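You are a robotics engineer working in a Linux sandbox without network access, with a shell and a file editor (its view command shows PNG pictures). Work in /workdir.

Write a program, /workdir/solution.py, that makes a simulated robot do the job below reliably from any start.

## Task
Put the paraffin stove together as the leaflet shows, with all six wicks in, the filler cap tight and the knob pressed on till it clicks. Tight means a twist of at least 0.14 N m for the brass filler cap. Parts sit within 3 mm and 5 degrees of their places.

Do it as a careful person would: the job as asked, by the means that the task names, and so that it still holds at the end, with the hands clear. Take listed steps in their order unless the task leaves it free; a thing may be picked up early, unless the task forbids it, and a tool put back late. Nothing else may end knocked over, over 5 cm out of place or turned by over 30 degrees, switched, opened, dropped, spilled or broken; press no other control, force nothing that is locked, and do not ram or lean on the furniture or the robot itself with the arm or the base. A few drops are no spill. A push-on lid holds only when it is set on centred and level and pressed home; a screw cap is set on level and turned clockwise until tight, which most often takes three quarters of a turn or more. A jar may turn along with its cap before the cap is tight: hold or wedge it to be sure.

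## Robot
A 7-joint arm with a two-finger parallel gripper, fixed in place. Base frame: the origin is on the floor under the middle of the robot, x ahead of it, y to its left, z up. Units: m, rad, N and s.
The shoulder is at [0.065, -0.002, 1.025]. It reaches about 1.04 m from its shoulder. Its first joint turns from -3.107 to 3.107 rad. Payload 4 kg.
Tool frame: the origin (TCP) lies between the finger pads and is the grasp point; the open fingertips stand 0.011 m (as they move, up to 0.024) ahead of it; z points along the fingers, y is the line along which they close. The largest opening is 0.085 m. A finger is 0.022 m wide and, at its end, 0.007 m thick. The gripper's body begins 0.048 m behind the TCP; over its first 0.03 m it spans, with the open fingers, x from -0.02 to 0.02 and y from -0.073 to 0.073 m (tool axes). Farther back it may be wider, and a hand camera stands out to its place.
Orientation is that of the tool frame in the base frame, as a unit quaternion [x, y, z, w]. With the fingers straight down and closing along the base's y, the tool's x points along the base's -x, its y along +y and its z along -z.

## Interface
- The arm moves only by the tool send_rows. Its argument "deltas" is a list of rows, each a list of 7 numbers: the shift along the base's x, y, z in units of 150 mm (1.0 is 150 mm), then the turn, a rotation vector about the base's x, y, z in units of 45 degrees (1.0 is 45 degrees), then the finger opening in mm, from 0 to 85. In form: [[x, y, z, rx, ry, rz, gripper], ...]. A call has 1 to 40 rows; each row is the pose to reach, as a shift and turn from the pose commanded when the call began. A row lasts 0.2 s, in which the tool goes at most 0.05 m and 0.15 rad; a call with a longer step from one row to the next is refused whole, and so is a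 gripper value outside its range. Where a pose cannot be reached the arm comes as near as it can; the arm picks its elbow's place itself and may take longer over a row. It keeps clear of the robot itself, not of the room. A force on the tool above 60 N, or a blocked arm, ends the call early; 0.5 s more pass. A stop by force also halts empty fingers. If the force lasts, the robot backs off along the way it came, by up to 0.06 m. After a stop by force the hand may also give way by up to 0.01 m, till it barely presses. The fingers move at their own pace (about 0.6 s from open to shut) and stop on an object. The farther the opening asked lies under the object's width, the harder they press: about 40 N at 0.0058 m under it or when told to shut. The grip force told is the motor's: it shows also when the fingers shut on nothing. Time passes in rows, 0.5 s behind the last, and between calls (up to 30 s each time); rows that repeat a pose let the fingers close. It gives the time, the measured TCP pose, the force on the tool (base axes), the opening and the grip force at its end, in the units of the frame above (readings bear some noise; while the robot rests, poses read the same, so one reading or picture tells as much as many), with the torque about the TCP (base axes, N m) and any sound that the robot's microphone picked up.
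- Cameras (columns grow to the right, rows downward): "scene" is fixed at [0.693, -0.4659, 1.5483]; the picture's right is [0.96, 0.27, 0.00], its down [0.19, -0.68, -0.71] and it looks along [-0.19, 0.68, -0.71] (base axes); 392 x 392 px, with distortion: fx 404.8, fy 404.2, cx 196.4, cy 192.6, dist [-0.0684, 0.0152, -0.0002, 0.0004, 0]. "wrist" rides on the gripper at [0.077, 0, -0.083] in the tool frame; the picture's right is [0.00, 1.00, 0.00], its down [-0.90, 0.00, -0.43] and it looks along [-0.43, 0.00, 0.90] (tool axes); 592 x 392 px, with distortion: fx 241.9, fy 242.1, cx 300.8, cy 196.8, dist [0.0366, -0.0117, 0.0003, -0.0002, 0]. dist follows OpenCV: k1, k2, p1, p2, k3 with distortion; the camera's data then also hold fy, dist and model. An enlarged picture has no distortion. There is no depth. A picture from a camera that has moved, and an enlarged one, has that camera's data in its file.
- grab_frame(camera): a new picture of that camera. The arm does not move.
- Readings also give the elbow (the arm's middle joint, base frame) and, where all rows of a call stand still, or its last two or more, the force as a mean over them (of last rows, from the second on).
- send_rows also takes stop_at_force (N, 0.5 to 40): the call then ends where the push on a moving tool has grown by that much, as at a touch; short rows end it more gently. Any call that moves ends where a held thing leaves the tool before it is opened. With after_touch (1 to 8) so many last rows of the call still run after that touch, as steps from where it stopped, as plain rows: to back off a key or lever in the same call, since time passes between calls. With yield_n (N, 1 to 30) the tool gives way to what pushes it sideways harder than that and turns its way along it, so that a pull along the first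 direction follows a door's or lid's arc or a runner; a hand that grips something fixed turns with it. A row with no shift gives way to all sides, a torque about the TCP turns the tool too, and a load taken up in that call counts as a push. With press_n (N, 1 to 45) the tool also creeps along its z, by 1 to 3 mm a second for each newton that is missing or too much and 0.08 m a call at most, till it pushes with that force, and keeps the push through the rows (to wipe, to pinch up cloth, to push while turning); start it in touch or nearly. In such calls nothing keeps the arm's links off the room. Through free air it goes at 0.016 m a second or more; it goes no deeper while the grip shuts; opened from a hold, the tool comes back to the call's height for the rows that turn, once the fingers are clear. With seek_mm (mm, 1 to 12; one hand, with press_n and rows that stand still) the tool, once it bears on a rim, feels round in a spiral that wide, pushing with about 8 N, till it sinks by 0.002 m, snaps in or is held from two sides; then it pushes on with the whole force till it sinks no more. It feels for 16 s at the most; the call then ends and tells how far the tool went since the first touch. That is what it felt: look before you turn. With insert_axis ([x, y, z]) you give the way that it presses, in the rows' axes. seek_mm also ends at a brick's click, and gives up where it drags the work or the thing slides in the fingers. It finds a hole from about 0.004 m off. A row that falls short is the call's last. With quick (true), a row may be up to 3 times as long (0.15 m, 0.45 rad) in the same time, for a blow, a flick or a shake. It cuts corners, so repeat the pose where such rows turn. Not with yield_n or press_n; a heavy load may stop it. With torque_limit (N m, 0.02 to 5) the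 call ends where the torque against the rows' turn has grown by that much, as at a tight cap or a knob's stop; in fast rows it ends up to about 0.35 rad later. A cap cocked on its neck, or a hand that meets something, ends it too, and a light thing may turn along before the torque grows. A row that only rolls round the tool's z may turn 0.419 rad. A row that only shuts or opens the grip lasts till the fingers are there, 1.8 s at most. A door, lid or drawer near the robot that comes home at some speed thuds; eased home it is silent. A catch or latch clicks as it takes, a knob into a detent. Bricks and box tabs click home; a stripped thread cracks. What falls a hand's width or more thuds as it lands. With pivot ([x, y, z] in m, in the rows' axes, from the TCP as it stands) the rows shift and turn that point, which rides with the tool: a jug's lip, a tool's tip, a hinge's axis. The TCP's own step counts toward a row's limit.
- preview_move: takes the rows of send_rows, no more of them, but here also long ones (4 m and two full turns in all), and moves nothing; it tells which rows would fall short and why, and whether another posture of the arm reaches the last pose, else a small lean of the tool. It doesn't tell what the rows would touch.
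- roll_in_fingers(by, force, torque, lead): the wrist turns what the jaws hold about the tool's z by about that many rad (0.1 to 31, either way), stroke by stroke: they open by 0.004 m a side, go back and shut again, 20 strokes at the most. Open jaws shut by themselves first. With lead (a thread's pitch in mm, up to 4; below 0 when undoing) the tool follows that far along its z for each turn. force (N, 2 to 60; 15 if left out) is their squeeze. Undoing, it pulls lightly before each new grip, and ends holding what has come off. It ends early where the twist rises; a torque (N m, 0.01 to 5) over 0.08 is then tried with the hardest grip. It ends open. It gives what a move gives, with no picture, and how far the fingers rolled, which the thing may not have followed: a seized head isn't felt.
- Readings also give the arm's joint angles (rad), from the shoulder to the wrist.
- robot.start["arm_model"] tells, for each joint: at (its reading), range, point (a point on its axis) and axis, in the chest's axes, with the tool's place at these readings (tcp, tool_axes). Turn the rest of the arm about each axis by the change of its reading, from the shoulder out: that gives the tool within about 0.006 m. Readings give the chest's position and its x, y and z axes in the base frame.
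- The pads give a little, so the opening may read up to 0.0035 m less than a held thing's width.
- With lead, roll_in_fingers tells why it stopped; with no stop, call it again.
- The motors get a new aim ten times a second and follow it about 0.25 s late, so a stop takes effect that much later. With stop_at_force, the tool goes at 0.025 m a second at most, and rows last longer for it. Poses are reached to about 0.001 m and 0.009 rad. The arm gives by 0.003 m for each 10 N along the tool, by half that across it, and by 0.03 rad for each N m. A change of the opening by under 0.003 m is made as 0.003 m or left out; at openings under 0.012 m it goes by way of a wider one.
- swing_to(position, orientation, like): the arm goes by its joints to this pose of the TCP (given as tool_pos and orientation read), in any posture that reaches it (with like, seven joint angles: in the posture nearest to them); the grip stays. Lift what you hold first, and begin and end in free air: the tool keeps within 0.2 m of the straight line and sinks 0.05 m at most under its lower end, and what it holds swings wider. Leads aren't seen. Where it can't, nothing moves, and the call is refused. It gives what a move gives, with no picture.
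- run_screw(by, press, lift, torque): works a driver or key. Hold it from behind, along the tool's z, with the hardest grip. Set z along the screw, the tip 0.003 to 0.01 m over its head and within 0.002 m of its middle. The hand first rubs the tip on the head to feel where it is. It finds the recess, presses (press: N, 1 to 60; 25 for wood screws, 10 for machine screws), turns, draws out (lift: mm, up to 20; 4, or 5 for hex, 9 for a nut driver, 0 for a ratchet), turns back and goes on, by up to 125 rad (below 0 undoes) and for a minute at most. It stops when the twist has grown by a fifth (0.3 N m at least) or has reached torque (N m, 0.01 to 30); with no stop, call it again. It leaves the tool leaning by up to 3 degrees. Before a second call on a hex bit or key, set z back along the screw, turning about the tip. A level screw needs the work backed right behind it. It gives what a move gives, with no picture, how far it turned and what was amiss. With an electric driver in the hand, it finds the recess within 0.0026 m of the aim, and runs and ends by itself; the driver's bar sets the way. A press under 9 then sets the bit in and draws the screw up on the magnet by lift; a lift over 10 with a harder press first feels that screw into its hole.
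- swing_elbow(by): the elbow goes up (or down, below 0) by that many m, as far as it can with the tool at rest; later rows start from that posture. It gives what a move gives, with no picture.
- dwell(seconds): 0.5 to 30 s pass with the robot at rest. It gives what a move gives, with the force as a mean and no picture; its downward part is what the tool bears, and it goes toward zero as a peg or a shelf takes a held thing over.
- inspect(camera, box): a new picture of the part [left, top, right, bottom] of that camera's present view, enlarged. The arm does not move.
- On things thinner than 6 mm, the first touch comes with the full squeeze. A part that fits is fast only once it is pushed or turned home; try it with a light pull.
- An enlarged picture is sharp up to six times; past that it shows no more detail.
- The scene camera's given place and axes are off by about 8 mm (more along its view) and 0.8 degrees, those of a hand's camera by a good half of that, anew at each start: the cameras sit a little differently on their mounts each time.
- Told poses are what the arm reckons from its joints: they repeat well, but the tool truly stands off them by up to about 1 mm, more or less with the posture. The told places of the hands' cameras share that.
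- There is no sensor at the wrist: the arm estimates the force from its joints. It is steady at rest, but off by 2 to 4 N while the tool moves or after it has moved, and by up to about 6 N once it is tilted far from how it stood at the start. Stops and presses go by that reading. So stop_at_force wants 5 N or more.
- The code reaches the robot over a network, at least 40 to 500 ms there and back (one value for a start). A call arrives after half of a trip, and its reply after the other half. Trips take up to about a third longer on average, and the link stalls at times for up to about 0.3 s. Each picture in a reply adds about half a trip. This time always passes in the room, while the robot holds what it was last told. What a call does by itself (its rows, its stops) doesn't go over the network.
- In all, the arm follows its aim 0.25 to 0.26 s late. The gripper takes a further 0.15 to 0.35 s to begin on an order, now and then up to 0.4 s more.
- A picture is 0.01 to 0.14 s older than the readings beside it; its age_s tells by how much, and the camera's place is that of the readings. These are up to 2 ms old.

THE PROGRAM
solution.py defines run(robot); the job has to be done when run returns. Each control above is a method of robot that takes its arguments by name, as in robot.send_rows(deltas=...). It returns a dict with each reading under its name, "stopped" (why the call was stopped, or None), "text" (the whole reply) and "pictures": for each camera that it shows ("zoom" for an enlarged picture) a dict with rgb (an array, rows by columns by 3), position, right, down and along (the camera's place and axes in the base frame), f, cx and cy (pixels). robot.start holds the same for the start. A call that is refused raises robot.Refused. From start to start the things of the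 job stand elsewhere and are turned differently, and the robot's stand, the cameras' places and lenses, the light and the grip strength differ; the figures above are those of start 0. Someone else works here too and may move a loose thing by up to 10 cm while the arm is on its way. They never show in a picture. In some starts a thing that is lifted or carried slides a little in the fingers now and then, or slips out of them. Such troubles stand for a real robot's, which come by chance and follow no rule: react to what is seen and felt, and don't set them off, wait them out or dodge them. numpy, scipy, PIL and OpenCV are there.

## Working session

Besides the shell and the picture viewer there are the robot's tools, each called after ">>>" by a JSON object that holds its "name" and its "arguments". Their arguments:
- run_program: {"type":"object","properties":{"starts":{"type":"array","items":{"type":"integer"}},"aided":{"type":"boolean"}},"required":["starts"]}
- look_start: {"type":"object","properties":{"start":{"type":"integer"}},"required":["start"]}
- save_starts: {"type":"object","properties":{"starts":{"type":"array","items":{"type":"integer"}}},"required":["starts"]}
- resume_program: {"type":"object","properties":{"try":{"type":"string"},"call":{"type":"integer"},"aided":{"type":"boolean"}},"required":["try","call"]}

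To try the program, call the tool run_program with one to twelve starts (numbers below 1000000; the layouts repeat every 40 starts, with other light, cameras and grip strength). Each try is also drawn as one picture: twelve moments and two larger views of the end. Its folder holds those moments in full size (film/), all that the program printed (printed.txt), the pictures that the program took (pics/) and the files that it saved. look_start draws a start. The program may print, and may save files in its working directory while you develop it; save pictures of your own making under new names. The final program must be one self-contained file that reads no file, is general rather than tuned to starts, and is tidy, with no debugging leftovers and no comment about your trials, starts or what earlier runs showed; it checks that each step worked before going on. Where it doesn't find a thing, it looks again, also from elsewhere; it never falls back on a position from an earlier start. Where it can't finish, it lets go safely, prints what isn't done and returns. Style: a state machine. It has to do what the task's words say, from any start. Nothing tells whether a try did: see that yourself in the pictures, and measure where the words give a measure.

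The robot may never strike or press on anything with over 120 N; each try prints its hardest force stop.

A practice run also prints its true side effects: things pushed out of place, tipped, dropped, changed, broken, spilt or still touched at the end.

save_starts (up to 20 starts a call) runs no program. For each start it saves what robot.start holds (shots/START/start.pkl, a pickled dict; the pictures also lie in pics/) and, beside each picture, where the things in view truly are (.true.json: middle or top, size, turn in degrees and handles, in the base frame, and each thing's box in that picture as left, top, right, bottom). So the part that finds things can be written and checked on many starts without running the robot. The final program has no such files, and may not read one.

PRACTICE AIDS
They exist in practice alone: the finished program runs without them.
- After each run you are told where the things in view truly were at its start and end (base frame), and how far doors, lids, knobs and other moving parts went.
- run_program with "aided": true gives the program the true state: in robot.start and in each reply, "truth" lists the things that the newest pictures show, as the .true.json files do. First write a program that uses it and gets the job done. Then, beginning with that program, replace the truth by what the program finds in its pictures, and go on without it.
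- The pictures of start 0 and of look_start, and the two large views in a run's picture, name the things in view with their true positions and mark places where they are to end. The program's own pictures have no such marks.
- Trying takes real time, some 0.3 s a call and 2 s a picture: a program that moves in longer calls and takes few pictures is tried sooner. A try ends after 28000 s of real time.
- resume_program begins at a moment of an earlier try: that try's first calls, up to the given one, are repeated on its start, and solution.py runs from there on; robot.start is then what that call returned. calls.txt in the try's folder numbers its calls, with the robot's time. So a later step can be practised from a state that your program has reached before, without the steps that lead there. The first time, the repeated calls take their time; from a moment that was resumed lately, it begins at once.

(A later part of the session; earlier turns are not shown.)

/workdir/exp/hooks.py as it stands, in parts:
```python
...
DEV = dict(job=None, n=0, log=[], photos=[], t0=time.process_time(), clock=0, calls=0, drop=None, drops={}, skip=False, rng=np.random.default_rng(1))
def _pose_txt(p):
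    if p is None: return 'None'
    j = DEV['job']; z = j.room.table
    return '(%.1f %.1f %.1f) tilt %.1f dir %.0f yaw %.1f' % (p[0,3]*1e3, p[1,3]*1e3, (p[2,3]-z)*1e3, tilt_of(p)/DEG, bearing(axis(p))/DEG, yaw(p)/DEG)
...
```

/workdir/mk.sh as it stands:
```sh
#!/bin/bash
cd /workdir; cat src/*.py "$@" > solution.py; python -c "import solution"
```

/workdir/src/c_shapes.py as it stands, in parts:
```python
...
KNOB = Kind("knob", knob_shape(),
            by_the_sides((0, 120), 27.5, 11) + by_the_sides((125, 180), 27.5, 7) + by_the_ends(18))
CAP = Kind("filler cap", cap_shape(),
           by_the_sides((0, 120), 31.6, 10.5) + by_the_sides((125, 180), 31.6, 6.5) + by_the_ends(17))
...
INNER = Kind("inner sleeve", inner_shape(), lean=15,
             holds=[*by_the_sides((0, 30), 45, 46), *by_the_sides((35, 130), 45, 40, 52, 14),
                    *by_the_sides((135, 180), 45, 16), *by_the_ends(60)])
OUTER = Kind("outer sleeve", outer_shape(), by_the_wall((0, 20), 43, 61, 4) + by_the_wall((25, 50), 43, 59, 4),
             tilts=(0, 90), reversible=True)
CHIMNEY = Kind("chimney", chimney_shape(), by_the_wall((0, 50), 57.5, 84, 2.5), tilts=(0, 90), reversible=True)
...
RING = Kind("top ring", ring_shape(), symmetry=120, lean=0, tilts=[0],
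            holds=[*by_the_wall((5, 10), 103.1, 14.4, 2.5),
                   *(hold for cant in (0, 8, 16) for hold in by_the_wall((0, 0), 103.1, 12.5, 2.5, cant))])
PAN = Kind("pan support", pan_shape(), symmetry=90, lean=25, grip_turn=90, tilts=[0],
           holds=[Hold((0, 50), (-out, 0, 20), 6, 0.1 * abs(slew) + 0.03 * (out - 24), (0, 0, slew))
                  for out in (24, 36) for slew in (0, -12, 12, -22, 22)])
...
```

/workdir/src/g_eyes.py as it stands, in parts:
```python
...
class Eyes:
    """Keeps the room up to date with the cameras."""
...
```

```bash
cd /workdir && cat src/g_eyes.py
```

```text
# ---------------------------------------------------------------- looking for things

SURE, CLEAR, LIKELY, STILL_THERE = 0.5, 0.4, 0.3, 0.2   # scores at which a match counts, by how wide the search was


def search_step(kind):
    return float(np.clip(kind.shape.extent / 14, 2.5 * MM, 6 * MM))


def stances_of(kind, leaning):
    """The ways in which a thing rests on a bare table, or those in which it leans on something."""
    angle = 2 * search_step(kind) / kind.shape.extent
    tilts = np.multiply(kind.tilts, DEG)
    if leaning:
        tilts = [tilt for tilt in np.arange(angle, max(tilts.max(), 88 * DEG), angle)
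                 if abs(tilts - tilt).min() > angle / 2]
    spins = np.arange(0, kind.symmetry, 8 * DEG) if kind.symmetry and not leaning else [0]
    return [turned(resting(kind.shape, direction * tilt), UP * turn, np.zeros(3))
            for tilt in tilts for direction in circle(int(2 * np.pi * np.sin(tilt) / angle) + 1) for turn in spins]


def levelled(kind, pose):
    """The pose at the tilt at which a thing rests on level ground, if there is such a tilt near its own."""
    for tilt in np.multiply(kind.tilts, DEG):
        if abs(tilt - tilt_of(pose)) < 15 * DEG:
            side = compass(bearing(axis(pose)) + np.pi / 2)
            return turned(pose, side * (tilt - tilt_of(pose)), apply(pose, kind.shape.middle))
    return None


def gleams(views, shape, pose):
    """Whether the top of a standing thing is much brighter than the table round it."""
    rings = circle(16) * shape.extent * 0.3 + 2 * shape.middle, circle(16) * shape.extent * 1.2
    top, table = (np.concatenate([view.tones(view.shown(apply(pose, ring))) for view in views]) for ring in rings)
    return min(len(top), len(table)) > 0 and np.median(top) > 1.45 * np.median(table)


def notches(views, shape, pose):
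    """How plainly a lying knob or cap shows the row of dark notches that runs round it near its closed end."""
    shares = [0]
    for view in views:
        out = circle(240)
        out = out[out @ unit(apply(inverse(pose), origin(view.camera))) > 0.6] * shape.rods[0, 8]
        rows = np.array([view.tones(apply(pose, out + UP * z * MM)) for z in np.arange(6, 14.1, 0.5)])
        shares += list((rows[-7:] < 0.6 * np.median(rows, 0)).mean(1)) if len(out) else []
    return max(shares)


def fullness(views, rack):
    """How plainly the holes of a rack at this pose hold wicks and legs."""
    return np.mean([max(best_match(views, kind.shape, [hole], grid(2 * MM, MM)).score for kind in (WICK, LEG))
                    for hole in rack_holes(rack)])


def turn_matters(kind, pose):
    return bool(kind.symmetry) or np.sin(tilt_of(pose)) > 0.1


class Eyes:
    """Keeps the room up to date with the cameras."""

    def __init__(self, arm, room):
        self.arm, self.room = arm, room

    def cruise_over(self, tool):
        """Takes the empty hand to above a pose, keeping over things even if they have been shifted."""
        arm, room = self.arm, self.room
        columns = np.vstack([columns_over(room.rods()) + (0, 0, 0.07, 0), columns_over(room.clutter) + (0, 0, 0.01, 0)])
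        arm.travel(route(arm.tool, tool, hand_balls(arm.opening), columns, room.table, 0.04))

    def look_at(self, point, distance, turn=0.0, slant=16 * DEG):
        tool = viewpoint(point, distance, azimuth_of(point) + turn, self.arm, self.room, slant)
        self.cruise_over(tool)
        if norm(origin(tool) - origin(self.arm.tool)) > 5 * MM:
            self.arm.move(tool, step=0.02)

    def cells_round(self, centre, radius):
        """The squares of the table within reach and within this radius."""
        cells = grid(radius, CELL) + at_height(centre, self.room.table)
        return [cell for cell in cells
                if flat_distance(cell, centre) < radius + CELL / 2 and flat_distance(cell, SHOULDER) < 1.05]

    def sight_fingers(self):
        """Finds the open fingers in a picture, so that the camera's mount is known well close to the hand too."""
        arm, strips = self.arm, strips_shape()
        arm.set_opening(0.085)
        view = arm.photo()
        view.tool = None    # the fingers do not hide their own strips
        shifts, found = np.array(list(product(np.arange(-14, 14.1) * MM, repeat=3))), NO_MATCH
        for roll in (0, -DEG, DEG):
            pose = turned(arm.tool, axis(view.camera) * roll, origin(view.camera))
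            inside, outside = (apply(pose, strips.edges[:, 0:3] + strips.edges[:, 6:9] * out) for out in (-MM, MM))
            contrast = sum(np.maximum(view.tones(a + shifts) - view.tones(b + shifts), 0)
                           for a, b in zip(inside, outside))
            found = clearest([found, fit([view], strips, moved(pose, shifts[contrast.argmax()]), (2, 2, 2, 1, 1, 1))])
        if found.score > 0.57:
            _, points, planes, weights = sight(view, strips, found.pose, 0.5 * MM, NO_RODS)
            arm.mount.anchor = points, planes, 2 * weights

    # ---- the tank

    def green_places(self, view):
        """Where a picture shows large green things, the largest first."""
        green = COLOURS["green"](*cv2.split(view.smooth)).astype(np.uint8)
        green = cv2.morphologyEx(green, cv2.MORPH_CLOSE, np.ones((7, 7)))
        _, _, stats, centres = cv2.connectedComponentsWithStats(green)
        order = [k for k in np.argsort(-stats[:, cv2.CC_STAT_AREA]) if k and stats[k, cv2.CC_STAT_AREA] > 150]
        places = view.on_plane(centres[order], self.room.table + 0.06)
        return [place for place in places if 0.25 < flat_distance(place, SHOULDER) < 0.95][:3]

    def spot_tank(self):
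        """Looks for the bare tank, at any height near the table's, among the green things in the wrist's view."""
        view = self.arm.photo()
        stances = [frame(UP * lift, UP * turn) for lift in (-0.025, 0, 0.025) for turn in turns_by(12 * DEG)]
        cells = [at_height(place, self.room.table) for place in self.green_places(view)]
        for rough in scan([view], TANK.shape, stances, cells, 3 * MM, 2):
            close = self.arm.photo(apply(rough.pose, TANK.shape.skin), 0.02)
            found = self.apparent_tank(close, rough.pose, (0, 120, 240))
            if found.score > 0.45:
                return found.pose
        return None

    def apparent_tank(self, view, pose, turns=(0,)):
        """The pose at which the tank appears in one picture, whatever the error of the camera's mount."""
        poses = [moved(pose, UP * lift * MM) @ spin((turn + trim) * DEG)
                 for lift in (-12, -6, 0, 6, 12) for turn in turns for trim in (-4, 0, 4)]
        rough = best_match([view], TANK.shape, poses, grid(0.021, 1.5 * MM), 1.5 * MM)
        return fit([view], TANK.shape, rough.pose, (5, 5, 8, 1, 1, 3), reaches=(2, 1.5, 1, 0.6))

    def calibrate(self):
        """Sees the tank from several sides, and so learns the camera's mount and the table's height."""
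        room, views, apparent = self.room, [], []
        self.sight_fingers()
        for turn, distance, slant in ((0, 0.3, 48), (75, 0.26, 40), (0, 0.2, 0), (-75, 0.26, 40)):
            self.look_at(apply(room.tank.pose, UP * DECK * MM), distance, turn * DEG, slant * DEG)
            views.append(self.arm.photo(room.tank.skin, 0.012))
            apparent.append(self.apparent_tank(views[-1], room.tank.pose).pose)
        level = frame(origin(apparent[0]), UP * yaw(apparent[0]))
        found = fit(views, TANK.shape, level, (20, 20, 20, 0.05, 0.05, 3), apparent=apparent)
        if min(match([view], TANK.shape, found.pose).score for view in views) < 0.5:
            self.arm.mount.offset, self.arm.mount.anchor = np.eye(4), None
            return False
        room.tank.pose, room.table = found.pose, found.pose[2, 3]
        self.balance_colours(views)
        return True

    def balance_colours(self, views):
        """Learns the camera's colour cast from the grey table round the tank."""
        tank = self.room.tank
        ring = origin(tank.pose) + circle(60) * 0.135
        self.arm.mount.balance(np.median(np.vstack([view.colours(view.shown(ring, tank.rods)) for view in views]), 0))

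    def stove_near(self, pose, views, reach):
        """The best match of the tank, with all that sits on it, near a pose."""
        room = self.room
        blockers = room.rods(without=[room.tank, *room.seated()])
        found = settle(views, room.stove(), pose, reach, 6 * DEG, blockers)
        if room.seated(RING):
            return found
        seated = [place_rods(found.pose @ inverse(room.tank.pose), part.rods) for part in room.seated()]
        bare = fit(views, TANK.shape, found.pose, (0.7, 0.7, 0.2, 0, 0, 0.5), blockers=np.vstack([blockers, *seated]),
                   reaches=(0.8, 0.5))
        return found._replace(pose=bare.pose)

    def measure_stove(self, spot=None):
        """Finds the tank again from where the hand is, with a closer look at a spot. Tells whether it is in view."""
        arm, room = self.arm, self.room
        views = [arm.photo(room.tank.skin, 0.01)] + ([] if spot is None else [arm.photo([spot], 0.04)])
        found = self.stove_near(room.tank.pose, views, 8 * MM)
        if found.score < LIKELY:
            view = arm.photo()
            stances = [spin(yaw(room.tank.pose) + turn * DEG) for turn in range(-42, 43, 6)]
            cells, blockers = self.cells_round(room.tank.middle, CELL), room.rods(without=[room.tank, *room.seated()])
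            rough = scan([view], room.stove(), stances, cells, 3 * MM, 4, blockers=blockers)
            other = best_of(self.stove_near(candidate.pose, [view], 5 * MM) for candidate in rough)
            if norm(origin(other.pose) - origin(found.pose)) > 6 * MM:
                other = self.stove_near(other.pose, [arm.photo(apply(other.pose, TANK.shape.skin), 0.01)], 5 * MM)
                found = other if other.score > found.score else found
        if found.score > 0.16:
            room.relocate(room.tank, frame(at_height(origin(found.pose), room.table), UP * yaw(found.pose)))
        return found.score > 0.16

    def find_stove(self):
        """Takes the empty hand over the stove and measures it, from other sides too if need be."""
        for turn, distance, slant in ((0, 0.3, 24), (60, 0.36, 32), (-60, 0.36, 32)):
            self.look_at(apply(self.room.tank.pose, UP * DECK * MM), distance, turn * DEG, slant * DEG)
            if self.measure_stove():
                return
        raise Trouble("the tank is not to be seen")

    # ---- the loose parts

    def find_standing(self, thing, views, cells, among_clutter=False):
        """The pose of a thing that stands upright on the table in one of these cells, or None."""
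        kind, room = thing.kind, self.room
        stances = [spin(turn) for turn in np.arange(0, kind.symmetry or 1e-6, 10 * DEG)]
        turn, step = (6 * DEG, 5 * MM) if kind.symmetry else (0, 2.5 * MM)
        rough = [other.pose for other in scan(views, kind.shape, stances, cells, step, 20)
                 if room.stands_apart(thing, other.pose, 6 * MM)
                 and (not among_clutter or room.is_cluttered(origin(other.pose)))]
        found = [settle(views, kind.shape, pose, 8 * MM, turn) for pose in rough[:8]]
        if kind is RACK:
            found = [rack._replace(score=np.sqrt(max(2.2 * rack.score * fullness(views, rack.pose), 0)))
                     for rack in found]
        if kind is INNER:   # the leaflet shows a dark sleeve; a bright one of the same size is not the stove's
            found = [other for other in found if not gleams(views, kind.shape, other.pose)]
        best = clearest(other for other in found if room.stands_apart(thing, other.pose))
        return moved(best.pose, UP * (room.table - best.pose[2, 3])) if best.score > CLEAR else None

    def check_rack(self, views, cells):
        """Searches for the rack once more. If it turns out to be elsewhere, what it seemed to hold is forgotten."""
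        room, rack = self.room, self.room.rack
        pose = self.find_standing(rack, views, cells)
        if pose is not None and RACK.shape.apart(pose, rack.pose) > 0.012:
            rack.pose = pose
            for part in room.parts:
                if part.base is rack:
                    part.pose = part.base = None

    def read_rack(self, turn):
        """Sees which holes of the rack hold legs and which wicks."""
        room, rack = self.room, self.room.rack
        across = wrap(yaw(rack.pose) + np.pi / 2 - azimuth_of(rack.middle), np.pi)
        self.look_at(apply(rack.pose, UP * 0.04), 0.3, across + turn)
        views = [self.arm.photo(np.vstack([rack.skin, rack.skin + UP * 0.13]), 0.005)]
        room.relocate(rack, settle(views, RACK.shape, rack.pose, 8 * MM, 4 * DEG).pose)
        for kind in (LEG, WICK):
            found = [settle(views, kind.shape, hole, 3 * MM, blockers=room.rods()) for hole in room.empty_holes()]
            wanted = [part for part in room.loose(kind) if part.pose is None]
            for part, best in zip(wanted, sorted(found, key=lambda other: -other.score)):
                if best.score > 0.18:
                    part.pose, part.base = best.pose, rack

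    def follow_rack(self):
        """Measures the rack again, and takes along what stands in it. Tells whether it has been moved."""
        room, rack = self.room, self.room.rack
        self.look_at(rack.middle, 0.36)
        views, before = [self.arm.photo([rack.middle], 0.22)], rack.pose
        stances = [spin(yaw(before) + turn * DEG) for turn in range(-40, 41, 8)]
        rough = scan(views, RACK.shape, stances, self.cells_round(rack.middle, CELL), 5 * MM, 3)
        found = clearest(settle(views, RACK.shape, other.pose, 8 * MM, 6 * DEG) for other in rough)
        if found.score > LIKELY and RACK.shape.apart(found.pose, before) > 6 * MM:
            room.relocate(rack, found.pose)
        return rack.pose is not before

    def table_places(self, offsets):
        """Places on the table, given by how far they lie to the left of the tank and beyond it; and the way beyond."""
        tank = origin(self.room.tank.pose)
        beyond = yaw(self.room.tank.pose) + np.pi / 2
        beyond = beyond if abs(wrap(beyond - azimuth_of(tank))) < 40 * DEG else azimuth_of(tank)
        return [tank + compass(beyond + np.pi / 2) * left + compass(beyond) * ahead for left, ahead in offsets], beyond

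    def overview(self, shift=(0, 0)):
        """Wide and close pictures of the table on both sides of the tank, and the cells that the close ones show."""
        arm, room = self.arm, self.room
        places, beyond = self.table_places(np.add([(0.33, 0.1), (0.1, 0.02), (-0.18, 0.07), (-0.4, 0.02)], shift))
        wide, close = [], []
        for place in places:
            self.look_at(place, 0.44, beyond - azimuth_of(place))
            wide.append(arm.photo())
            close += [arm.photo([place + compass(beyond) * depth], 0.17) for depth in (-0.12, 0.08)]
        return wide, close, [cell for cell in self.cells_round(room.tank.middle, 0.7)
                             if any(view.holds(view.project(cell), -40) for view in close)]

    def survey(self, round_number):
        """Looks over the table for all that is missing; each round from other places."""
        room = self.room
        wide, close, cells = self.overview(((0, 0), (0.1, -0.08), (-0.1, 0.06))[round_number % 3])
        unread = any(part.pose is None for part in room.loose(WICK) + room.loose(LEG))
        if unread and room.rack.pose is not None:
            self.check_rack(close, cells)
        for thing in sorted([*room.loose(), room.rack], key=lambda other: -other.shape.extent):
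            if thing.pose is None and thing.kind not in (WICK, LEG):
                thing.pose = self.find_standing(thing, close, cells)
        if unread and room.rack.pose is not None:
            self.read_rack((0, 40, -40)[round_number % 3] * DEG)
        room.map_clutter(wide)

    def look_round(self, place, margin, spread):
        """Pictures of a place from above and from two sides."""
        views = []
        for turn, slant in ((spread, 40), (0, 12), (-spread, 40)):
            self.look_at(place, 0.3, turn * DEG, slant * DEG)
            views.append(self.arm.photo([place], margin))
        return views

    def refine(self, part, views, poses, place, reach):
        """Matches of a part that lies about as in one of these poses, or in a nest within reach of a place."""
        kind, shape, step, blockers = part.kind, part.shape, search_step(part.kind), self.room.rods()
        found = []
        for nest in self.room.nests_for(kind):
            if flat_distance(origin(nest), place) < reach:
                upright = settle(views, shape, nest, 2 * MM, 2 * DEG * bool(kind.symmetry), blockers)
                leaning = hunt(views, shape, nest, (1.5, 1.5, 0, 9, 9, 0), nest, blockers).pose
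                found += [upright._replace(size=1.1 * upright.size),
                          fit(views, shape, leaning, (1, 1, 0.2, 2, 2, 0), blockers=blockers)]
        for pose in poses:
            askew = polish(views, shape, pose, step, np.arange(0, kind.symmetry or 1e-6, 4 * DEG), blockers)
            level = levelled(kind, askew.pose)
            loose = [askew._replace(size=0.9 * askew.size)]
            if level is not None:
                level = moved(level, UP * self.room.ground().lifts(shape.underside(level, 3 * MM))[0])
                loose.append(settle(views, shape, level, 2 * step, 4 * DEG * turn_matters(kind, level), blockers))
            found += [other for other in loose if self.room.has_space_for(part, other.pose)]
        return found

    def locate(self, part, views, place, examined):
        """Poses near a place in which a part may lie, whatever it lies on; the clearest first."""
        shape, step, ground, found = part.shape, search_step(part.kind), self.room.ground(), []
        for leaning in (False, True):
            rough = scan(views, shape, stances_of(part.kind, leaning), self.cells_round(place, CELL), step, 10, ground)
            found += self.refine(part, views, [other.pose for other in rough], place, 0 if leaning else 0.18)
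            distinct = []
            for other in sorted(found, key=lambda other: -other.merit):
                taken = examined + [apply(better.pose, shape.middle) for better in distinct]
                if other.score > STILL_THERE and all(norm(apply(other.pose, shape.middle) - at) > 0.02 for at in taken):
                    distinct.append(other)
            if any(other.score > part.kind.sure for other in distinct):
                break
        return [other.pose for other in sorted(distinct, key=lambda other: -other.score)]

    def confirm(self, part, pose):
        """The best match, in close pictures, of a part that seems to lie at a pose or the other way round."""
        shape, place = part.shape, apply(pose, part.shape.middle)
        views = self.look_round(place, 1.1 * shape.extent + 0.015, 55)
        flips = [shape.flipped(pose) @ frame(UP * shift * shape.extent / 6) for shift in (-1, 0, 1)]
        found = [best_of(self.refine(part, views, [start], place, 0.02))
                 for start in [pose] + flips * (not part.kind.reversible)]
        best = clearest(found)
        if part.kind in (KNOB, CAP) and best.score > LIKELY and np.sin(tilt_of(best.pose)) > 0.7:
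            ways = best.pose, shape.flipped(best.pose)
            return best._replace(pose=max(ways, key=lambda way: notches(views, shape, way)))
        return best

    def find_among_clutter(self, part):
        """Whether a part stands among what was taken for clutter. If so, the clutter is mapped anew."""
        wide, close, cells = self.overview()
        pose = self.find_standing(part, close, cells, among_clutter=True)
        found = NO_MATCH if pose is None else self.confirm(part, pose)
        if found.score > SURE:
            part.pose = found.pose
            self.room.map_clutter(wide)
        return found.score > SURE

    def search(self, part, phantoms):
        """Looks for a part where it was last seen, then all over the table. Tells whether it has been found.

        Phantoms are places where it seemed to be but was not. Till there is one, a fair match is worth a try.
        """
        room, sure, examined, best = self.room, part.kind.sure, [], NO_MATCH
        places, _ = self.table_places(product((-0.42, -0.21, 0, 0.21, 0.42), (-0.1, 0.11)))
        if part.last_seen is not None:
            last = at_height(part.last_seen, room.table)
            places = [last, last] + sorted(places, key=lambda place: norm(place - last))
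        for number, place in enumerate(places):
            enough = CLEAR if number == 2 and not phantoms else sure
            if best.score > enough:
                break
            if number == 2 and part.kind not in (WICK, LEG) and self.find_among_clutter(part):
                return True
            if 0.25 < flat_distance(place, SHOULDER) < 0.95:
                place = place + UP * (0.06 if flat_distance(place, room.tank.middle) < 0.12 else 0.02)
                views = self.look_round(place, 0.14, 30 if number == 1 else 75)
                for pose in self.locate(part, views, place, examined)[:3]:
                    if best.score < sure:
                        examined.append(apply(pose, part.shape.middle))
                        found = self.confirm(part, pose)
                        if found.score > sure or all(norm(examined[-1] - at) > 0.04 for at in phantoms):
                            best = clearest([best, found])
        part.pose = best.pose if best.score > CLEAR else None
        return part.pose is not None

    def measure_loose(self, part):
        """Measures a loose part near its last place. Tells whether it is there, as far as the hand's shade lets."""
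        views = [self.arm.photo(part.skin, 0.012)]
        turn = 4 * DEG * turn_matters(part.kind, part.pose)
        found = settle(views, part.shape, part.pose, 8 * MM, turn, self.room.rods(without=[part]))
        if found.score > STILL_THERE:
            part.pose = found.pose
        return found.score > STILL_THERE or views[0].rgb.mean() < 18

    def measure_held(self, part, gripped):
        """The pose in the tool's frame of a part that was gripped so, and whether it has slid in the fingers since."""
        arm, shape = self.arm, part.shape
        pose = arm.tool @ gripped
        pads = arm.tool @ frame(UP * (fingertip(arm.width) - GRIP_DEPTH), (0, -pitch_of(arm.tool), 0))
        views = [arm.photo(apply(pose, shape.skin), 0.014)]
        steady, rocked = (fit(views, shape, start, (0.7, 0.4, 0.2, 1.5, 2, 1.5), pads)
                          for start in (pose, hunt(views, shape, pose, (0, 0, 0, 4, 3, 6), pads).pose))
        farthest = 4.5 * MM if max(steady.score, rocked.score) > 0.55 else np.inf
        steady = rocked if rocked.merit > 1.15 * steady.merit + 1 else steady
        starts = [turned(moved(pose, -UP * drop * MM), pads[:3, 1] * angle * DEG, origin(pads))
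                  for angle, drop in product(range(-28, 29, 14), (0, 12, 28))]
        slid = [hunt(views, shape, start, (2.5, 0, 8, 9, 8, 6), pads) for start in starts]
        slid = [other for other in slid if other.score > STILL_THERE
                and norm(apply(other.pose @ inverse(pose), origin(pads)) - origin(pads)) < farthest
                and between_pads(apply(inverse(arm.tool) @ other.pose, shape.surface(3 * MM)), arm.width).any()]
        slid = best_of(fit(views, shape, other.pose, (0.8, 0.6, 2, 1.5, 3, 1.5), pads)
                       for other in sorted(slid, key=lambda other: -other.merit)[:3])
        return inverse(arm.tool) @ (slid if slid.beats(steady) else steady).pose, slid.beats(steady)

    def measure_seated(self, part, play_up=0.2):
        """The best match of a part that should lie on its seat, but may have got caught over it."""
        views, blockers = [self.arm.photo(part.skin, 0.01)], self.room.rods(without=[part])
        shape, turn = part.shape, 2 * bool(part.kind.symmetry)
        rough = match(views, shape, part.pose, grid(4 * MM, MM), MM, blockers)
        home = fit(views, shape, rough.pose, (1, 1, play_up, 1, 1, turn), blockers=blockers)
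        rough = hunt(views, shape, moved(part.pose, UP * 6 * MM), (4, 4, 7, 7, 7, 2 * turn), part.pose, blockers)
        caught = fit(views, shape, rough.pose, (1, 1, 1, 1, 1, turn), blockers=blockers)
        return caught if caught.beats(home) and home.score < SURE else home
```

```bash
cd /workdir && cat src/f_room.py
```

```text
# ---------------------------------------------------------------- the room

class Thing:
    """Something on the table. Its pose is None while it is not known where it is."""

    def __init__(self, kind):
        self.kind, self.shape = kind, kind.shape
        self.pose = None
        self.last_seen = None   # where its middle was when it got lost
        self.base = None        # the tank or rack that it stands in
        self.step = None        # the step on whose seat it sits

    @property
    def rods(self):
        return place_rods(self.pose, self.shape.rods)

    @property
    def skin(self):
        return apply(self.pose, self.shape.skin)

    @property
    def middle(self):
        return apply(self.pose, self.shape.middle)

    def lose(self):
        if self.pose is not None:
            self.last_seen = self.middle
        self.pose = self.base = self.step = None


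class Ground:
    """Maps of the table with these things on it: how high they rise, and how far it is from bare table's border."""

    STEP = 2.5 * MM

    def __init__(self, room, things):
        self.table, self.corner = room.table, room.map_points[0, :2]
        free = cv2.resize(room.free.astype(np.uint8), None, fx=MAP_STEP / self.STEP, fy=MAP_STEP / self.STEP)
        self.heights = np.full(free.shape, room.table, np.float32)
        for thing in things:
            points = apply(thing.pose, thing.shape.surface(0.8 * self.STEP))
            np.maximum.at(self.heights, self._cells(points), points[:, 2])
        bare = (free > 0) & ~ndimage.binary_fill_holes(self.heights > room.table + MM)
        self.clearances = ndimage.distance_transform_edt(bare) * self.STEP
        self.on_table = free > 0

    def _cells(self, points):
        cells = np.clip((points[..., :2] - self.corner) / self.STEP + 0.5, 0, len(self.heights) - 1).astype(int)
        return cells[..., 0], cells[..., 1]

    def lifts(self, points, shifts=NO_SHIFT, heights=None):
        """For each level shift of these points: how far they have to rise to rest on the ground."""
        heights, strides = self.heights if heights is None else heights, (len(self.heights), 1)
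        cells, steps = np.transpose(self._cells(points)), np.round(shifts[:, :2] / self.STEP).astype(int)
        under = heights.take((cells @ strides)[:, None] + steps @ strides, mode="clip")
        return (under - points[:, 2:].astype(np.float32)).max(0, initial=-np.inf)

    @cached_property
    def props(self):
        """How high the ground rises at or just beside each place."""
        return cv2.dilate(self.heights, np.ones((5, 5)))

    def rests(self, underside, pose, shape, shifts, step):
        """Those of the level shifts of a shape at which it has support at both ends, each with the lift onto it."""
        middle = apply(pose, shape.middle)
        shifts = shifts[self.on_table[self._cells(middle + shifts)]]
        lifts = self.lifts(underside, shifts)
        ahead = (underside - middle) @ compass(bearing(axis(pose))) > 0
        for half in (underside[ahead], underside[~ahead]):
            held_up = self.lifts(half, shifts, self.props) > lifts - 2.5 * step
            shifts, lifts = shifts[held_up], lifts[held_up]
        return shifts + np.outer(lifts, UP)

    def clearance(self, points):
        return self.clearances[self._cells(points)]

    def hazard(self, points):
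        """How bad it would be if something fell at these places: least on bare table, most beside the table."""
        return np.exp(-self.clearance(points) / 0.03) + 4 * ~self.on_table[self._cells(points)]


MAP_STEP = 0.01


class Room:
    """What is known of the table and the things on it."""

    def __init__(self):
        self.table = 0.74       # the usual height, till it is measured
        self.tank, self.rack = Thing(TANK), Thing(RACK)
        self.parts = [Thing(step.kind) for step in STEPS]
        self.clutter = NO_RODS  # a fence round all that is not part of the job
        self.map_points = self.free = None

    def known(self, without=()):
        return [t for t in (self.tank, self.rack, *self.parts) if t.pose is not None and t not in without]

    def rods(self, without=()):
        return np.vstack([NO_RODS, *(thing.rods for thing in self.known(without))])

    def obstacles(self, without=()):
        return np.vstack([self.rods(without), self.clutter])

    def ground(self, without=()):
        return Ground(self, self.known(without))

    def relocate(self, thing, pose):
        """Gives a thing a new pose and takes along what stands in it."""
        for part in self.parts:
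            if part.base is thing:
                part.pose = pose @ inverse(thing.pose) @ part.pose
        thing.pose = pose

    def seated(self, kind=None):
        return [part for part in self.parts if part.step is not None and kind in (None, part.kind)]

    def loose(self, kind=None):
        return [part for part in self.parts if part.step is None and kind in (None, part.kind)]

    def open_steps(self, kind=None):
        taken = [part.step for part in self.seated()]
        return [step for step in STEPS if kind in (None, step.kind) and not any(step is other for other in taken)]

    def stove(self):
        """The shape of the tank with all that sits on it, less what lies in the dark at the foot of the chimney."""
        shape = Shape()
        for thing in (self.tank, *self.seated()):
            shape.include(thing.shape, inverse(self.tank.pose) @ thing.pose)
        if self.seated(CHIMNEY):
            shape.edges, shape.paints = (marks[(norm(marks[:, :2]) > 57.5 * MM) | (marks[:, 2] > 130 * MM)]
                                         for marks in (shape.edges, shape.paints))
        return shape

    def seat(self, step):
        """Where the step's part belongs. The pan support goes where the ring truly lies."""
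        seat = self.tank.pose @ frame(step.seat * MM)
        for ring in self.seated(RING) if step.kind is PAN else ():
            seat[:2, 3] = ring.pose[:2, 3]
        return seat

    def is_on_seat(self, pose, step):
        seat, symmetry = self.seat(step), step.kind.symmetry
        off = origin(pose) - origin(seat)
        off[2] -= np.clip(off[2], -step.sink * MM, 0)
        return (norm(off) < 2.6 * MM and tilt_of(pose) < 4 * DEG
                and (not symmetry or abs(wrap(yaw(pose) - yaw(seat), symmetry)) < 4 * DEG))

    def empty_holes(self):
        """The poses of things that would stand in the rack's empty holes."""
        holes = [] if self.rack.pose is None else rack_holes(self.rack.pose)
        return [hole for hole in holes if all(flat_distance(origin(hole), origin(part.pose)) > 0.015
                                              for part in self.parts if part.base is self.rack)]

    def nests_for(self, kind):
        """The poses of a part of this kind on each free seat and in each empty hole."""
        seats = [moved(self.seat(step), -UP * sunk * MM) for step in self.open_steps(kind) for sunk in {0, step.sink}]
        return seats + (self.empty_holes() if kind in (WICK, LEG) else [])

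    def rods_beside(self, thing):
        return self.rods(without=[thing, *(part for part in self.parts if part.base is thing)])

    def has_space_for(self, thing, pose, slack=2.5 * MM):
        """Whether a thing at this pose would keep out of the table and of all other things."""
        points = apply(pose, thing.shape.surface(thing.shape.extent / 6))
        depths = np.minimum(rod_distances(points, self.rods_beside(thing)).min(1), points[:, 2] - self.table)
        return np.percentile(depths, 10) > -slack

    def stands_apart(self, thing, pose, slack=2.5 * MM):
        """Whether a thing at this pose would have space, and would not stand within another."""
        columns = columns_over(self.rods_beside(thing))
        return (norm(columns[:, :2] - pose[:2, 3]) > columns[:, 2]).all() and self.has_space_for(thing, pose, slack)

    def is_cluttered(self, point):
        return not self.free.ravel()[norm(self.map_points - point).argmin()]

    def map_clutter(self, views):
        """Fences off whatever else stands on the table, as high as the pictures allow it to be."""
        levels = np.arange(0, 0.31, 0.02)
        points = grid(0.7, MAP_STEP) + at_height(origin(self.tank.pose), self.table)
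        square = (round(len(points) ** 0.5),) * 2
        rods = self.rods()
        columns = columns_over(rods)
        spans = norm(points[:, None, :2] - columns[:, :2])
        gaps = (spans - columns[:, 2]).min(1)
        seeds = points[(gaps > 0.012) & (gaps < 0.024)]
        empty, seen = np.zeros((len(levels), len(points)), bool), np.zeros(len(points), bool)
        for view in views:
            visible = view.shown(seeds, rods)
            bare = view.region_of(visible[COLOURS["grey"](*view.colours(visible).T)])
            red, _, blue = cv2.split(view.smooth)
            low = cv2.erode((red > 1.75 * blue + 5).astype(np.uint8), np.ones((3, 3))) > 0
            for k, level in enumerate(levels):
                pixels = view.project(points + UP * level)
                inside = np.nonzero(view.holds(pixels))[0]
                inside = inside[view.unhidden(points[inside] + UP * level, NO_RODS if k else rods)]
                across, down = pixels[inside].astype(int).T
                empty[k, inside] |= bare[down, across] | (low[down, across] & (k > 0))
                seen[inside] |= k == 0
        shadows = (spans - 1.25 * columns[:, 2]).min(1) < 0.022
        free = (empty[0] | shadows).reshape(square)
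        taken = ndimage.binary_opening(seen.reshape(square) & ~free, np.ones((3, 3)))
        fence = np.nonzero((taken & ndimage.binary_dilation(free, iterations=3)).ravel())[0]
        toward_robot = points[fence] + np.linspace(0.03, 0.3, 28)[:, None, None] * unit(SHOULDER - points[fence])
        cells = np.clip((toward_robot - points[0])[..., :2] / MAP_STEP, 0, square[0] - 1).round().astype(int)
        fence = fence[empty[0].reshape(square)[cells[..., 0], cells[..., 1]].any(0)]
        heights = np.where(empty.any(0), levels[empty.argmax(0)], levels[-1])
        self.clutter = np.array([[*points[k], *UP, heights[k], 0, MAP_STEP / 2] for k in fence]).reshape(-1, 9)
        bare = ndimage.binary_opening(empty[0].reshape(square), np.ones((2, 2))) | (gaps < 0).reshape(square)
        outline = cv2.convexHull(cv2.findNonZero(bare.astype(np.uint8)))
        within = cv2.fillConvexPoly(np.zeros(square, np.uint8), outline, 1) > 0
        self.map_points, self.free = points, ndimage.binary_closing(free, np.ones((3, 3))) & within


def rack_holes(pose):
    return [pose @ frame(hole * MM) for hole in RACK_HOLES]


# ---------------------------------------------------------------- ways through the room

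def crowding(balls, rods, table):
    """A cost that grows as these balls come near the rods or the table, and steeply once they would touch."""
    rods = rods[norm(rods[:, :2] - balls[0, :2]) < 0.27 + rods[:, 8] + rods[:, 6] * norm(rods[:, 3:5])]
    radii = balls[:, 3] / MM
    to_rods = rod_distances(balls[:, :3], rods).min(1, initial=1) / MM - radii
    to_table = np.where(radii > 6, (balls[:, 2] - table) / MM - radii, np.inf)
    nearness = np.maximum(1 - np.minimum(to_rods, to_table) / (7 + 0.6 * radii), 0).max()
    return 3 * nearness ** 2 + np.clip(max((np.maximum(radii / 4, 1) - to_rods).max(), 1 - to_table.min()), 0, 30)


def lift_needed(balls, columns, floor, margin):
    """How far these balls have to rise to be over the floor, and to pass over the columns with this margin."""
    columns = columns[norm(columns[:, :2] - balls[0, :2]) < 0.35 + columns[:, 2]]
    aside = norm(balls[:, None, :2] - columns[:, :2]) - columns[:, 2]
    room = (balls[:, 3:] + margin) ** 2 - np.maximum(aside, 0) ** 2
    rise = columns[:, 3] + np.sqrt(np.maximum(room, 0)) - balls[:, 2:3]
    return max((floor + balls[:, 3] - balls[:, 2]).max(), rise[room > 0].max(initial=-np.inf))


def arch_over(heights, spacing):
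    """Heights, at least those given, that rise once and sink once and are nowhere very steep."""
    apart = abs(np.subtract.outer(*[np.arange(len(heights))] * 2))
    raised = (heights - 1.5 * spacing * np.maximum(apart - 1, 0)).max(1)
    return np.minimum(np.maximum.accumulate(raised), np.maximum.accumulate(raised[::-1])[::-1])


def route(start, goal, balls, columns, table, spacing, ground=None):
    """Tool poses that lead from above the start, over everything, to above the goal.

    Given the ground, the way keeps the last ball, which stands for the load, over bare table where it can.
    """
    travel = (origin(goal) - origin(start))[:2]
    length = max(norm(travel), 0.2 * turn_along(blend(start, goal, np.linspace(0, 1, 5))))
    shares = np.linspace(0, 1, int(length / spacing) + 2)
    straight = blend(start, goal, shares)
    aside = compass(bearing(travel) + np.pi / 2) * min(0.3 * norm(travel), 0.1)
    lowest = balls[place_balls(start, balls)[:, 2].argmin(), :3]
    choices = []
    for early, late in sorted(product(range(-2, 3), repeat=2), key=norm):
        bows = 3 * shares * (1 - shares) * (early * (1 - shares) + late * shares)
        poses = [moved(pose, aside * bow) for pose, bow in zip(straight, bows)]
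        heights = np.array([pose[2, 3] + lift_needed(place_balls(pose, balls), columns, table + 0.035, 0.012)
                            for pose in poses])
        heights[[0, -1]] = np.maximum(heights[[0, -1]], (start[2, 3], goal[2, 3]))
        poses = [within_reach(moved(pose, UP * (z - pose[2, 3])), lowest)
                 for pose, z in zip(poses, arch_over(heights, spacing))]
        path = np.array([apply(pose, balls[-1, :3]) for pose in (start, *poses, goal)])
        hazard = ground.hazard(path[1:]) * (0.5 + 10 * (path[1:, 2] - table)) if ground else 0
        cost = (norm(np.diff(path, axis=0)) * (0.5 + hazard)).sum()
        out_of_reach = sum(np.isinf(strain(pose)) for pose in poses[1:])
        choices.append((cost + out_of_reach, poses))
        if not ground and not out_of_reach and heights.max() < table + 0.38:
            break
    return min(choices, key=lambda choice: choice[0])[1]


def viewpoint(point, distance, heading, arm, room, slant=16 * DEG):
    """A tool pose from which the wrist camera looks down on a point, clear of the fingers, with about this heading."""
    sight_line = apply(frame(rotvec=(0, -12 * DEG, 0)), UP)
    rods, balls, choices = room.obstacles(), hand_balls(arm.opening), []
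    for turn, pitch, extra in product(np.arange(-90, 91, 15) * DEG, np.arange(0, 51, 8) * DEG, (0, 0.06, 0.12)):
        tool = hand_down((0, 0, 0), heading + turn, pitch)
        tool = moved(tool, point - apply(tool, origin(arm.camera_in_tool) + sight_line * (distance + extra)))
        choices.append((strain(tool) + 1.5 * abs(turn) + 3 * abs(pitch - slant) + 12 * extra, tool))
    cost, tool = cheapest(choices, lambda pose: 3 * crowding(place_balls(pose, balls + (0, 0, 0, 0.02)), rods, 0))
    if np.isinf(cost):
        raise Trouble("there is no place to look from")
    return tool


def cheapest(choices, surcharge, bound=np.inf):
    """Of these pairs of a cost and a choice, the one that is cheapest with its surcharge, if it is under the bound."""
    best = (bound, None)
    for cost, choice in sorted(choices, key=lambda pair: pair[0]):
        if cost >= best[0]:
            break
        best = min(best, (cost + surcharge(choice), choice), key=lambda pair: pair[0])
    return best


# ---------------------------------------------------------------- how to grip a part, and where to take it

OPEN_BY, RELEASE_BY = 14 * MM, 9 * MM   # how much wider than a part the jaws are on the way to it, and on leaving it
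STEEPEST = 56 * DEG                     # between the fingers and the vertical

# held: the part's pose in the tool's frame once the jaws are shut. Grips of one family hold the part alike.
Grip = namedtuple("Grip", "tool held width opening family")
Setting = namedtuple("Setting", "tool on_seat")


def turns_by(period):
    return np.arange(0, 2 * np.pi - 1e-6, period or 15 * DEG)


def resting(shape, rotvec):
    """The shape, turned, with its middle over the origin and its lowest point level with it."""
    pose = frame(rotvec=rotvec) @ frame(-shape.middle)
    return moved(pose, -UP * apply(pose, shape.skin)[:, 2].min())


def finger_corners(width, spare):
    """Points at the fingertips, in the tool's frame, while the jaws close on this width from so much wider."""
    return np.array([(x, side * (width / 2 + gap), fingertip(width)) for x in (-0.011, 0, 0.011) for side in (-1, 1)
                     for gap in (2 * MM, spare / 2, spare / 2 + 6 * MM)])


class Planner:
    """Finds how to take a part to its seat or, failing that, to a place from where it can be taken there."""

    def __init__(self, room, part, step, failed, detours):
        self.room, self.part, self.kind, self.failed, self.detours = room, part, part.kind, failed, detours
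        self.rods, self.ground = room.obstacles(without=[part]), room.ground(without=[part])
        lifts = range(0, step.drop + 1, 7) if step else []
        self.seats = [(0.05 * lift, moved(room.seat(step), UP * lift * MM)) for lift in lifts]

    def crowding(self, tool, opening):
        """How crowded the hand is at a pose and on the way by which it comes there."""
        balls = hand_balls(opening)
        balls = place_balls(tool, np.vstack([balls, balls[::2] - (0, 0, 0.03, 0)]))
        return crowding(balls, self.rods, self.room.table)

    def awkwardness(self, tool):
        """What a pose costs the arm, and more if one like it has gone wrong."""
        alike = [other for other in self.failed
                 if norm(origin(other) - origin(tool)) < 0.04 and turn_along([tool, other]) < 0.5]
        return strain(tool) + min(strain(drawn_back(tool, 0.04)), 3) + 2 * len(alike)

    def hands_on(self, pose, hold, leans):
        """For each way to take a hold from above: its lean and turn, the tool's pose, and the part's in the tool."""
        if not self.kind.symmetry and tilt_of(pose) > 3 * DEG:
            pose = pose @ spin(bearing(pose[2]))
        contact = np.multiply(hold.contact, MM)
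        slew = turned(np.eye(4), np.multiply(hold.slew, DEG), contact)
        for lean in leans:
            if hold.leans[0] <= abs(lean) <= hold.leans[1]:
                own = frame(contact, (hold.roll * DEG, 0, 0)) @ hand_down((0, 0, 0), 0, lean * DEG)
                own = own @ frame(UP * (GRIP_DEPTH - fingertip(hold.width * MM)))
                for turn in turns_by(self.kind.grip_turn):
                    tool = pose @ spin(turn) @ slew @ own
                    if -tool[2, 2] > np.cos(STEEPEST):
                        yield lean, turn, tool, inverse(spin(turn) @ own)

    def grips(self, pose, leans=range(-175, 181, 5), spares=(OPEN_BY, OPEN_BY / 2)):
        """Ways to grip the part at a pose, each with what it costs in itself."""
        kind = self.kind
        for (number, hold), spare in product(enumerate(kind.holds), spares):
            width = hold.width * MM
            corners = finger_corners(width, spare)
            for lean, turn, tool, held in self.hands_on(pose, hold, leans):
                lift = max(self.ground.lifts(apply(tool, corners))[0] + np.clip(width / 8, MM, 2.5 * MM), 0)
                if lift < (6 + 6.5 * np.sin(tilt_of(tool))) * MM:
                    cost = hold.cost + 3 * (spare < OPEN_BY) + 0.02 * abs(lean - kind.lean / DEG)
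                    cost += 0.1 * lift / MM + 3 * abs(tool[2, 1]) * (lift > 0)
                    family = (lean, number, turn if kind.symmetry else 0, round(lift / 0.004))
                    grip = Grip(moved(tool, UP * lift), moved(held, -tool[2, :3] * lift), width, width + spare, family)
                    yield cost + self.awkwardness(grip.tool), grip

    def free_spots(self, count):
        """Places on bare table near the part and in easy reach, each with a cost."""
        points = self.room.map_points
        costs = (40 * np.maximum(self.kind.shape.extent + 0.06 - self.ground.clearance(points), 0)
                 + norm((points - self.part.middle)[:, :2])
                 + 15 * np.maximum(abs(norm((points - SHOULDER)[:, :2]) - 0.54) - 0.08, 0))
        for _ in range(count):
            spot = points[costs.argmin()]
            yield costs.min(), spot
            costs[norm(points - spot) < 0.07] = np.inf

    @cached_property
    def resting_places(self):
        """Poses on bare table, each with a cost that includes that of a grip which takes the part on from there."""
        shape, best = self.kind.shape, []
        for tilt in self.kind.tilts[self.kind is LEG:]:
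            places, quarters = [], round(tilt / 90)
            for (cost, spot), turn in product(self.free_spots(14), turns_by(30 * DEG) if quarters == 1 else [0.0]):
                pose = moved(resting(shape, compass(turn) * tilt * DEG), spot)
                if self.ground.clearance(apply(pose, shape.skin)).min() > 0.012:
                    grips = list(self.grips(pose, ([0, 15], [45, 55], [135])[quarters], [OPEN_BY]))
                    cost += cheapest(grips, lambda grip: 1.5 * self.crowding(grip.tool, grip.opening), 12)[0]
                    places.append((cost + (4, 7, 22)[quarters] + 3 * self.detours, pose))
            best += sorted(places, key=lambda place: place[0])[:30 if quarters == 1 else 3]
        return best

    def setting_among(self, goals, held, width, on_seat, bound):
        best, corners = (bound, None), finger_corners(width, RELEASE_BY)
        for cost, pose in sorted(goals, key=lambda goal: goal[0]):
            if cost < best[0]:
                choices = []
                for tool in [pose @ spin(turn) @ inverse(held) for turn in turns_by(self.kind.symmetry)]:
                    if -tool[2, 2] > np.cos(STEEPEST):
                        fall = max(self.room.table - 1.5 * MM - apply(tool, corners)[:, 2].min(), 0)
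                        tool, backward = moved(tool, UP * fall), on_seat * max(-pitch_of(tool) / DEG - 5, 0)
                        choices.append((cost + self.awkwardness(tool) + fall / MM + 0.15 * backward,
                                        Setting(tool, on_seat)))
                found = cheapest(choices, lambda setting: self.crowding(setting.tool, width + RELEASE_BY), best[0])
                best = found if found[1] else best
        return best

    def best_setting(self, held, width, bound=np.inf, aside=False):
        """The cost of setting down a part that is held so, and how to do it; on bare table if it is to go aside."""
        direct = self.setting_among([] if aside else self.seats, held, width, True, bound)
        detour = self.setting_among(self.resting_places if direct[0] > 4 else [], held, width, False, direct[0])
        return detour if detour[1] else direct

    def best_grip(self):
        """The cost of the best grip with what follows from it, and the grip."""
        settings = {}

        def surcharge(grip):
            cost = self.crowding(grip.tool, grip.opening)
            if cost < 10 and grip.family not in settings:
                settings[grip.family] = self.best_setting(grip.held, grip.width, 40)[0]
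            return 1.5 * cost + settings[grip.family] if cost < 10 else np.inf

        poses = [self.part.pose] + [self.kind.shape.flipped(self.part.pose)] * self.kind.reversible
        return cheapest([choice for pose in poses for choice in self.grips(pose)], surcharge, 40)

    def shoves(self):
        """Pairs of tool poses between which the shut fingers push the part toward more room, each with a cost."""
        points, corners = apply(self.part.pose, self.kind.shape.surface(4 * MM)), finger_corners(0, 0)
        rods = self.rods[rod_distances(self.part.middle, self.rods) < self.kind.shape.extent + 0.08]

        def gaps(shift):
            return rod_distances(points + shift, rods).min(1, initial=0.03)

        for ahead, length in product(circle(24), (0.015, 0.035)):
            if min(gaps(ahead * length * share).min() for share in (0.3, 0.6, 1)) < min(gaps(0).min(), 0) - 2 * MM:
                continue
            gain = gaps(ahead * length).mean() - gaps(0).mean()
            cost = self.ground.hazard(self.part.middle + ahead * (length + 0.02)) - 400 * gain
            struck = points[abs((points - self.part.middle) @ np.cross(UP, ahead)) < 7 * MM]
            rear = self.part.middle + ahead * ((struck - self.part.middle) @ ahead).min()
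            for heading, lean in product(turns_by(90 * DEG) + bearing(ahead), grid(15 * DEG, 15 * DEG)):
                tool = frame(rear, lean) @ hand_down((0, 0, 0), heading) @ frame(-UP * fingertip(0))
                tips = apply(tool, corners)
                back = ahead * ((rear - tips) @ ahead).min()
                shifts = np.linspace(back - ahead * 5 * MM, back + ahead * length, 8)
                lift = max(self.ground.lifts(tips, shifts).max(), points[:, 2].min() - tips[:, 2].min()) + 2 * MM
                if rear[2] + lift < struck[:, 2].max() - 3 * MM:
                    tools = [moved(tool, shift + UP * lift) for shift in shifts[[0, -1]]]
                    yield cost + 3 * norm(lean) + self.awkwardness(tools[0]), tools

    def best_shove(self):
        def surcharge(tools):
            cost = max(self.crowding(tool, 0) for tool in blend(*tools, np.linspace(0, 1, 5)))
            return cost if cost < 7 else np.inf

        return cheapest(self.shoves(), surcharge, 12)[1]
```

```bash
cd /workdir && cat > exp/hide.py <<'E'

_fs0 = Eyes.find_standing
def _fs(self, thing, views, cells, among_clutter=False):
    if 'hidden' not in DEV:
        kinds = [KNOB, CAP, INNER, OUTER, CHIMNEY, RING, PAN]
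        DEV['hidden'] = kinds[DEV['rng'].integers(len(kinds))]; print('HIDING', DEV['hidden'].name)
    if thing.kind is DEV['hidden'] and not among_clutter: return None
    r = _fs0(self, thing, views, cells, among_clutter)
    if among_clutter: print('      AMONG CLUTTER', _pose_txt(r))
    return r
Eyes.find_standing = _fs
E
./mk.sh exp/hooks.py exp/hide.py
```

```text
(no output)
```

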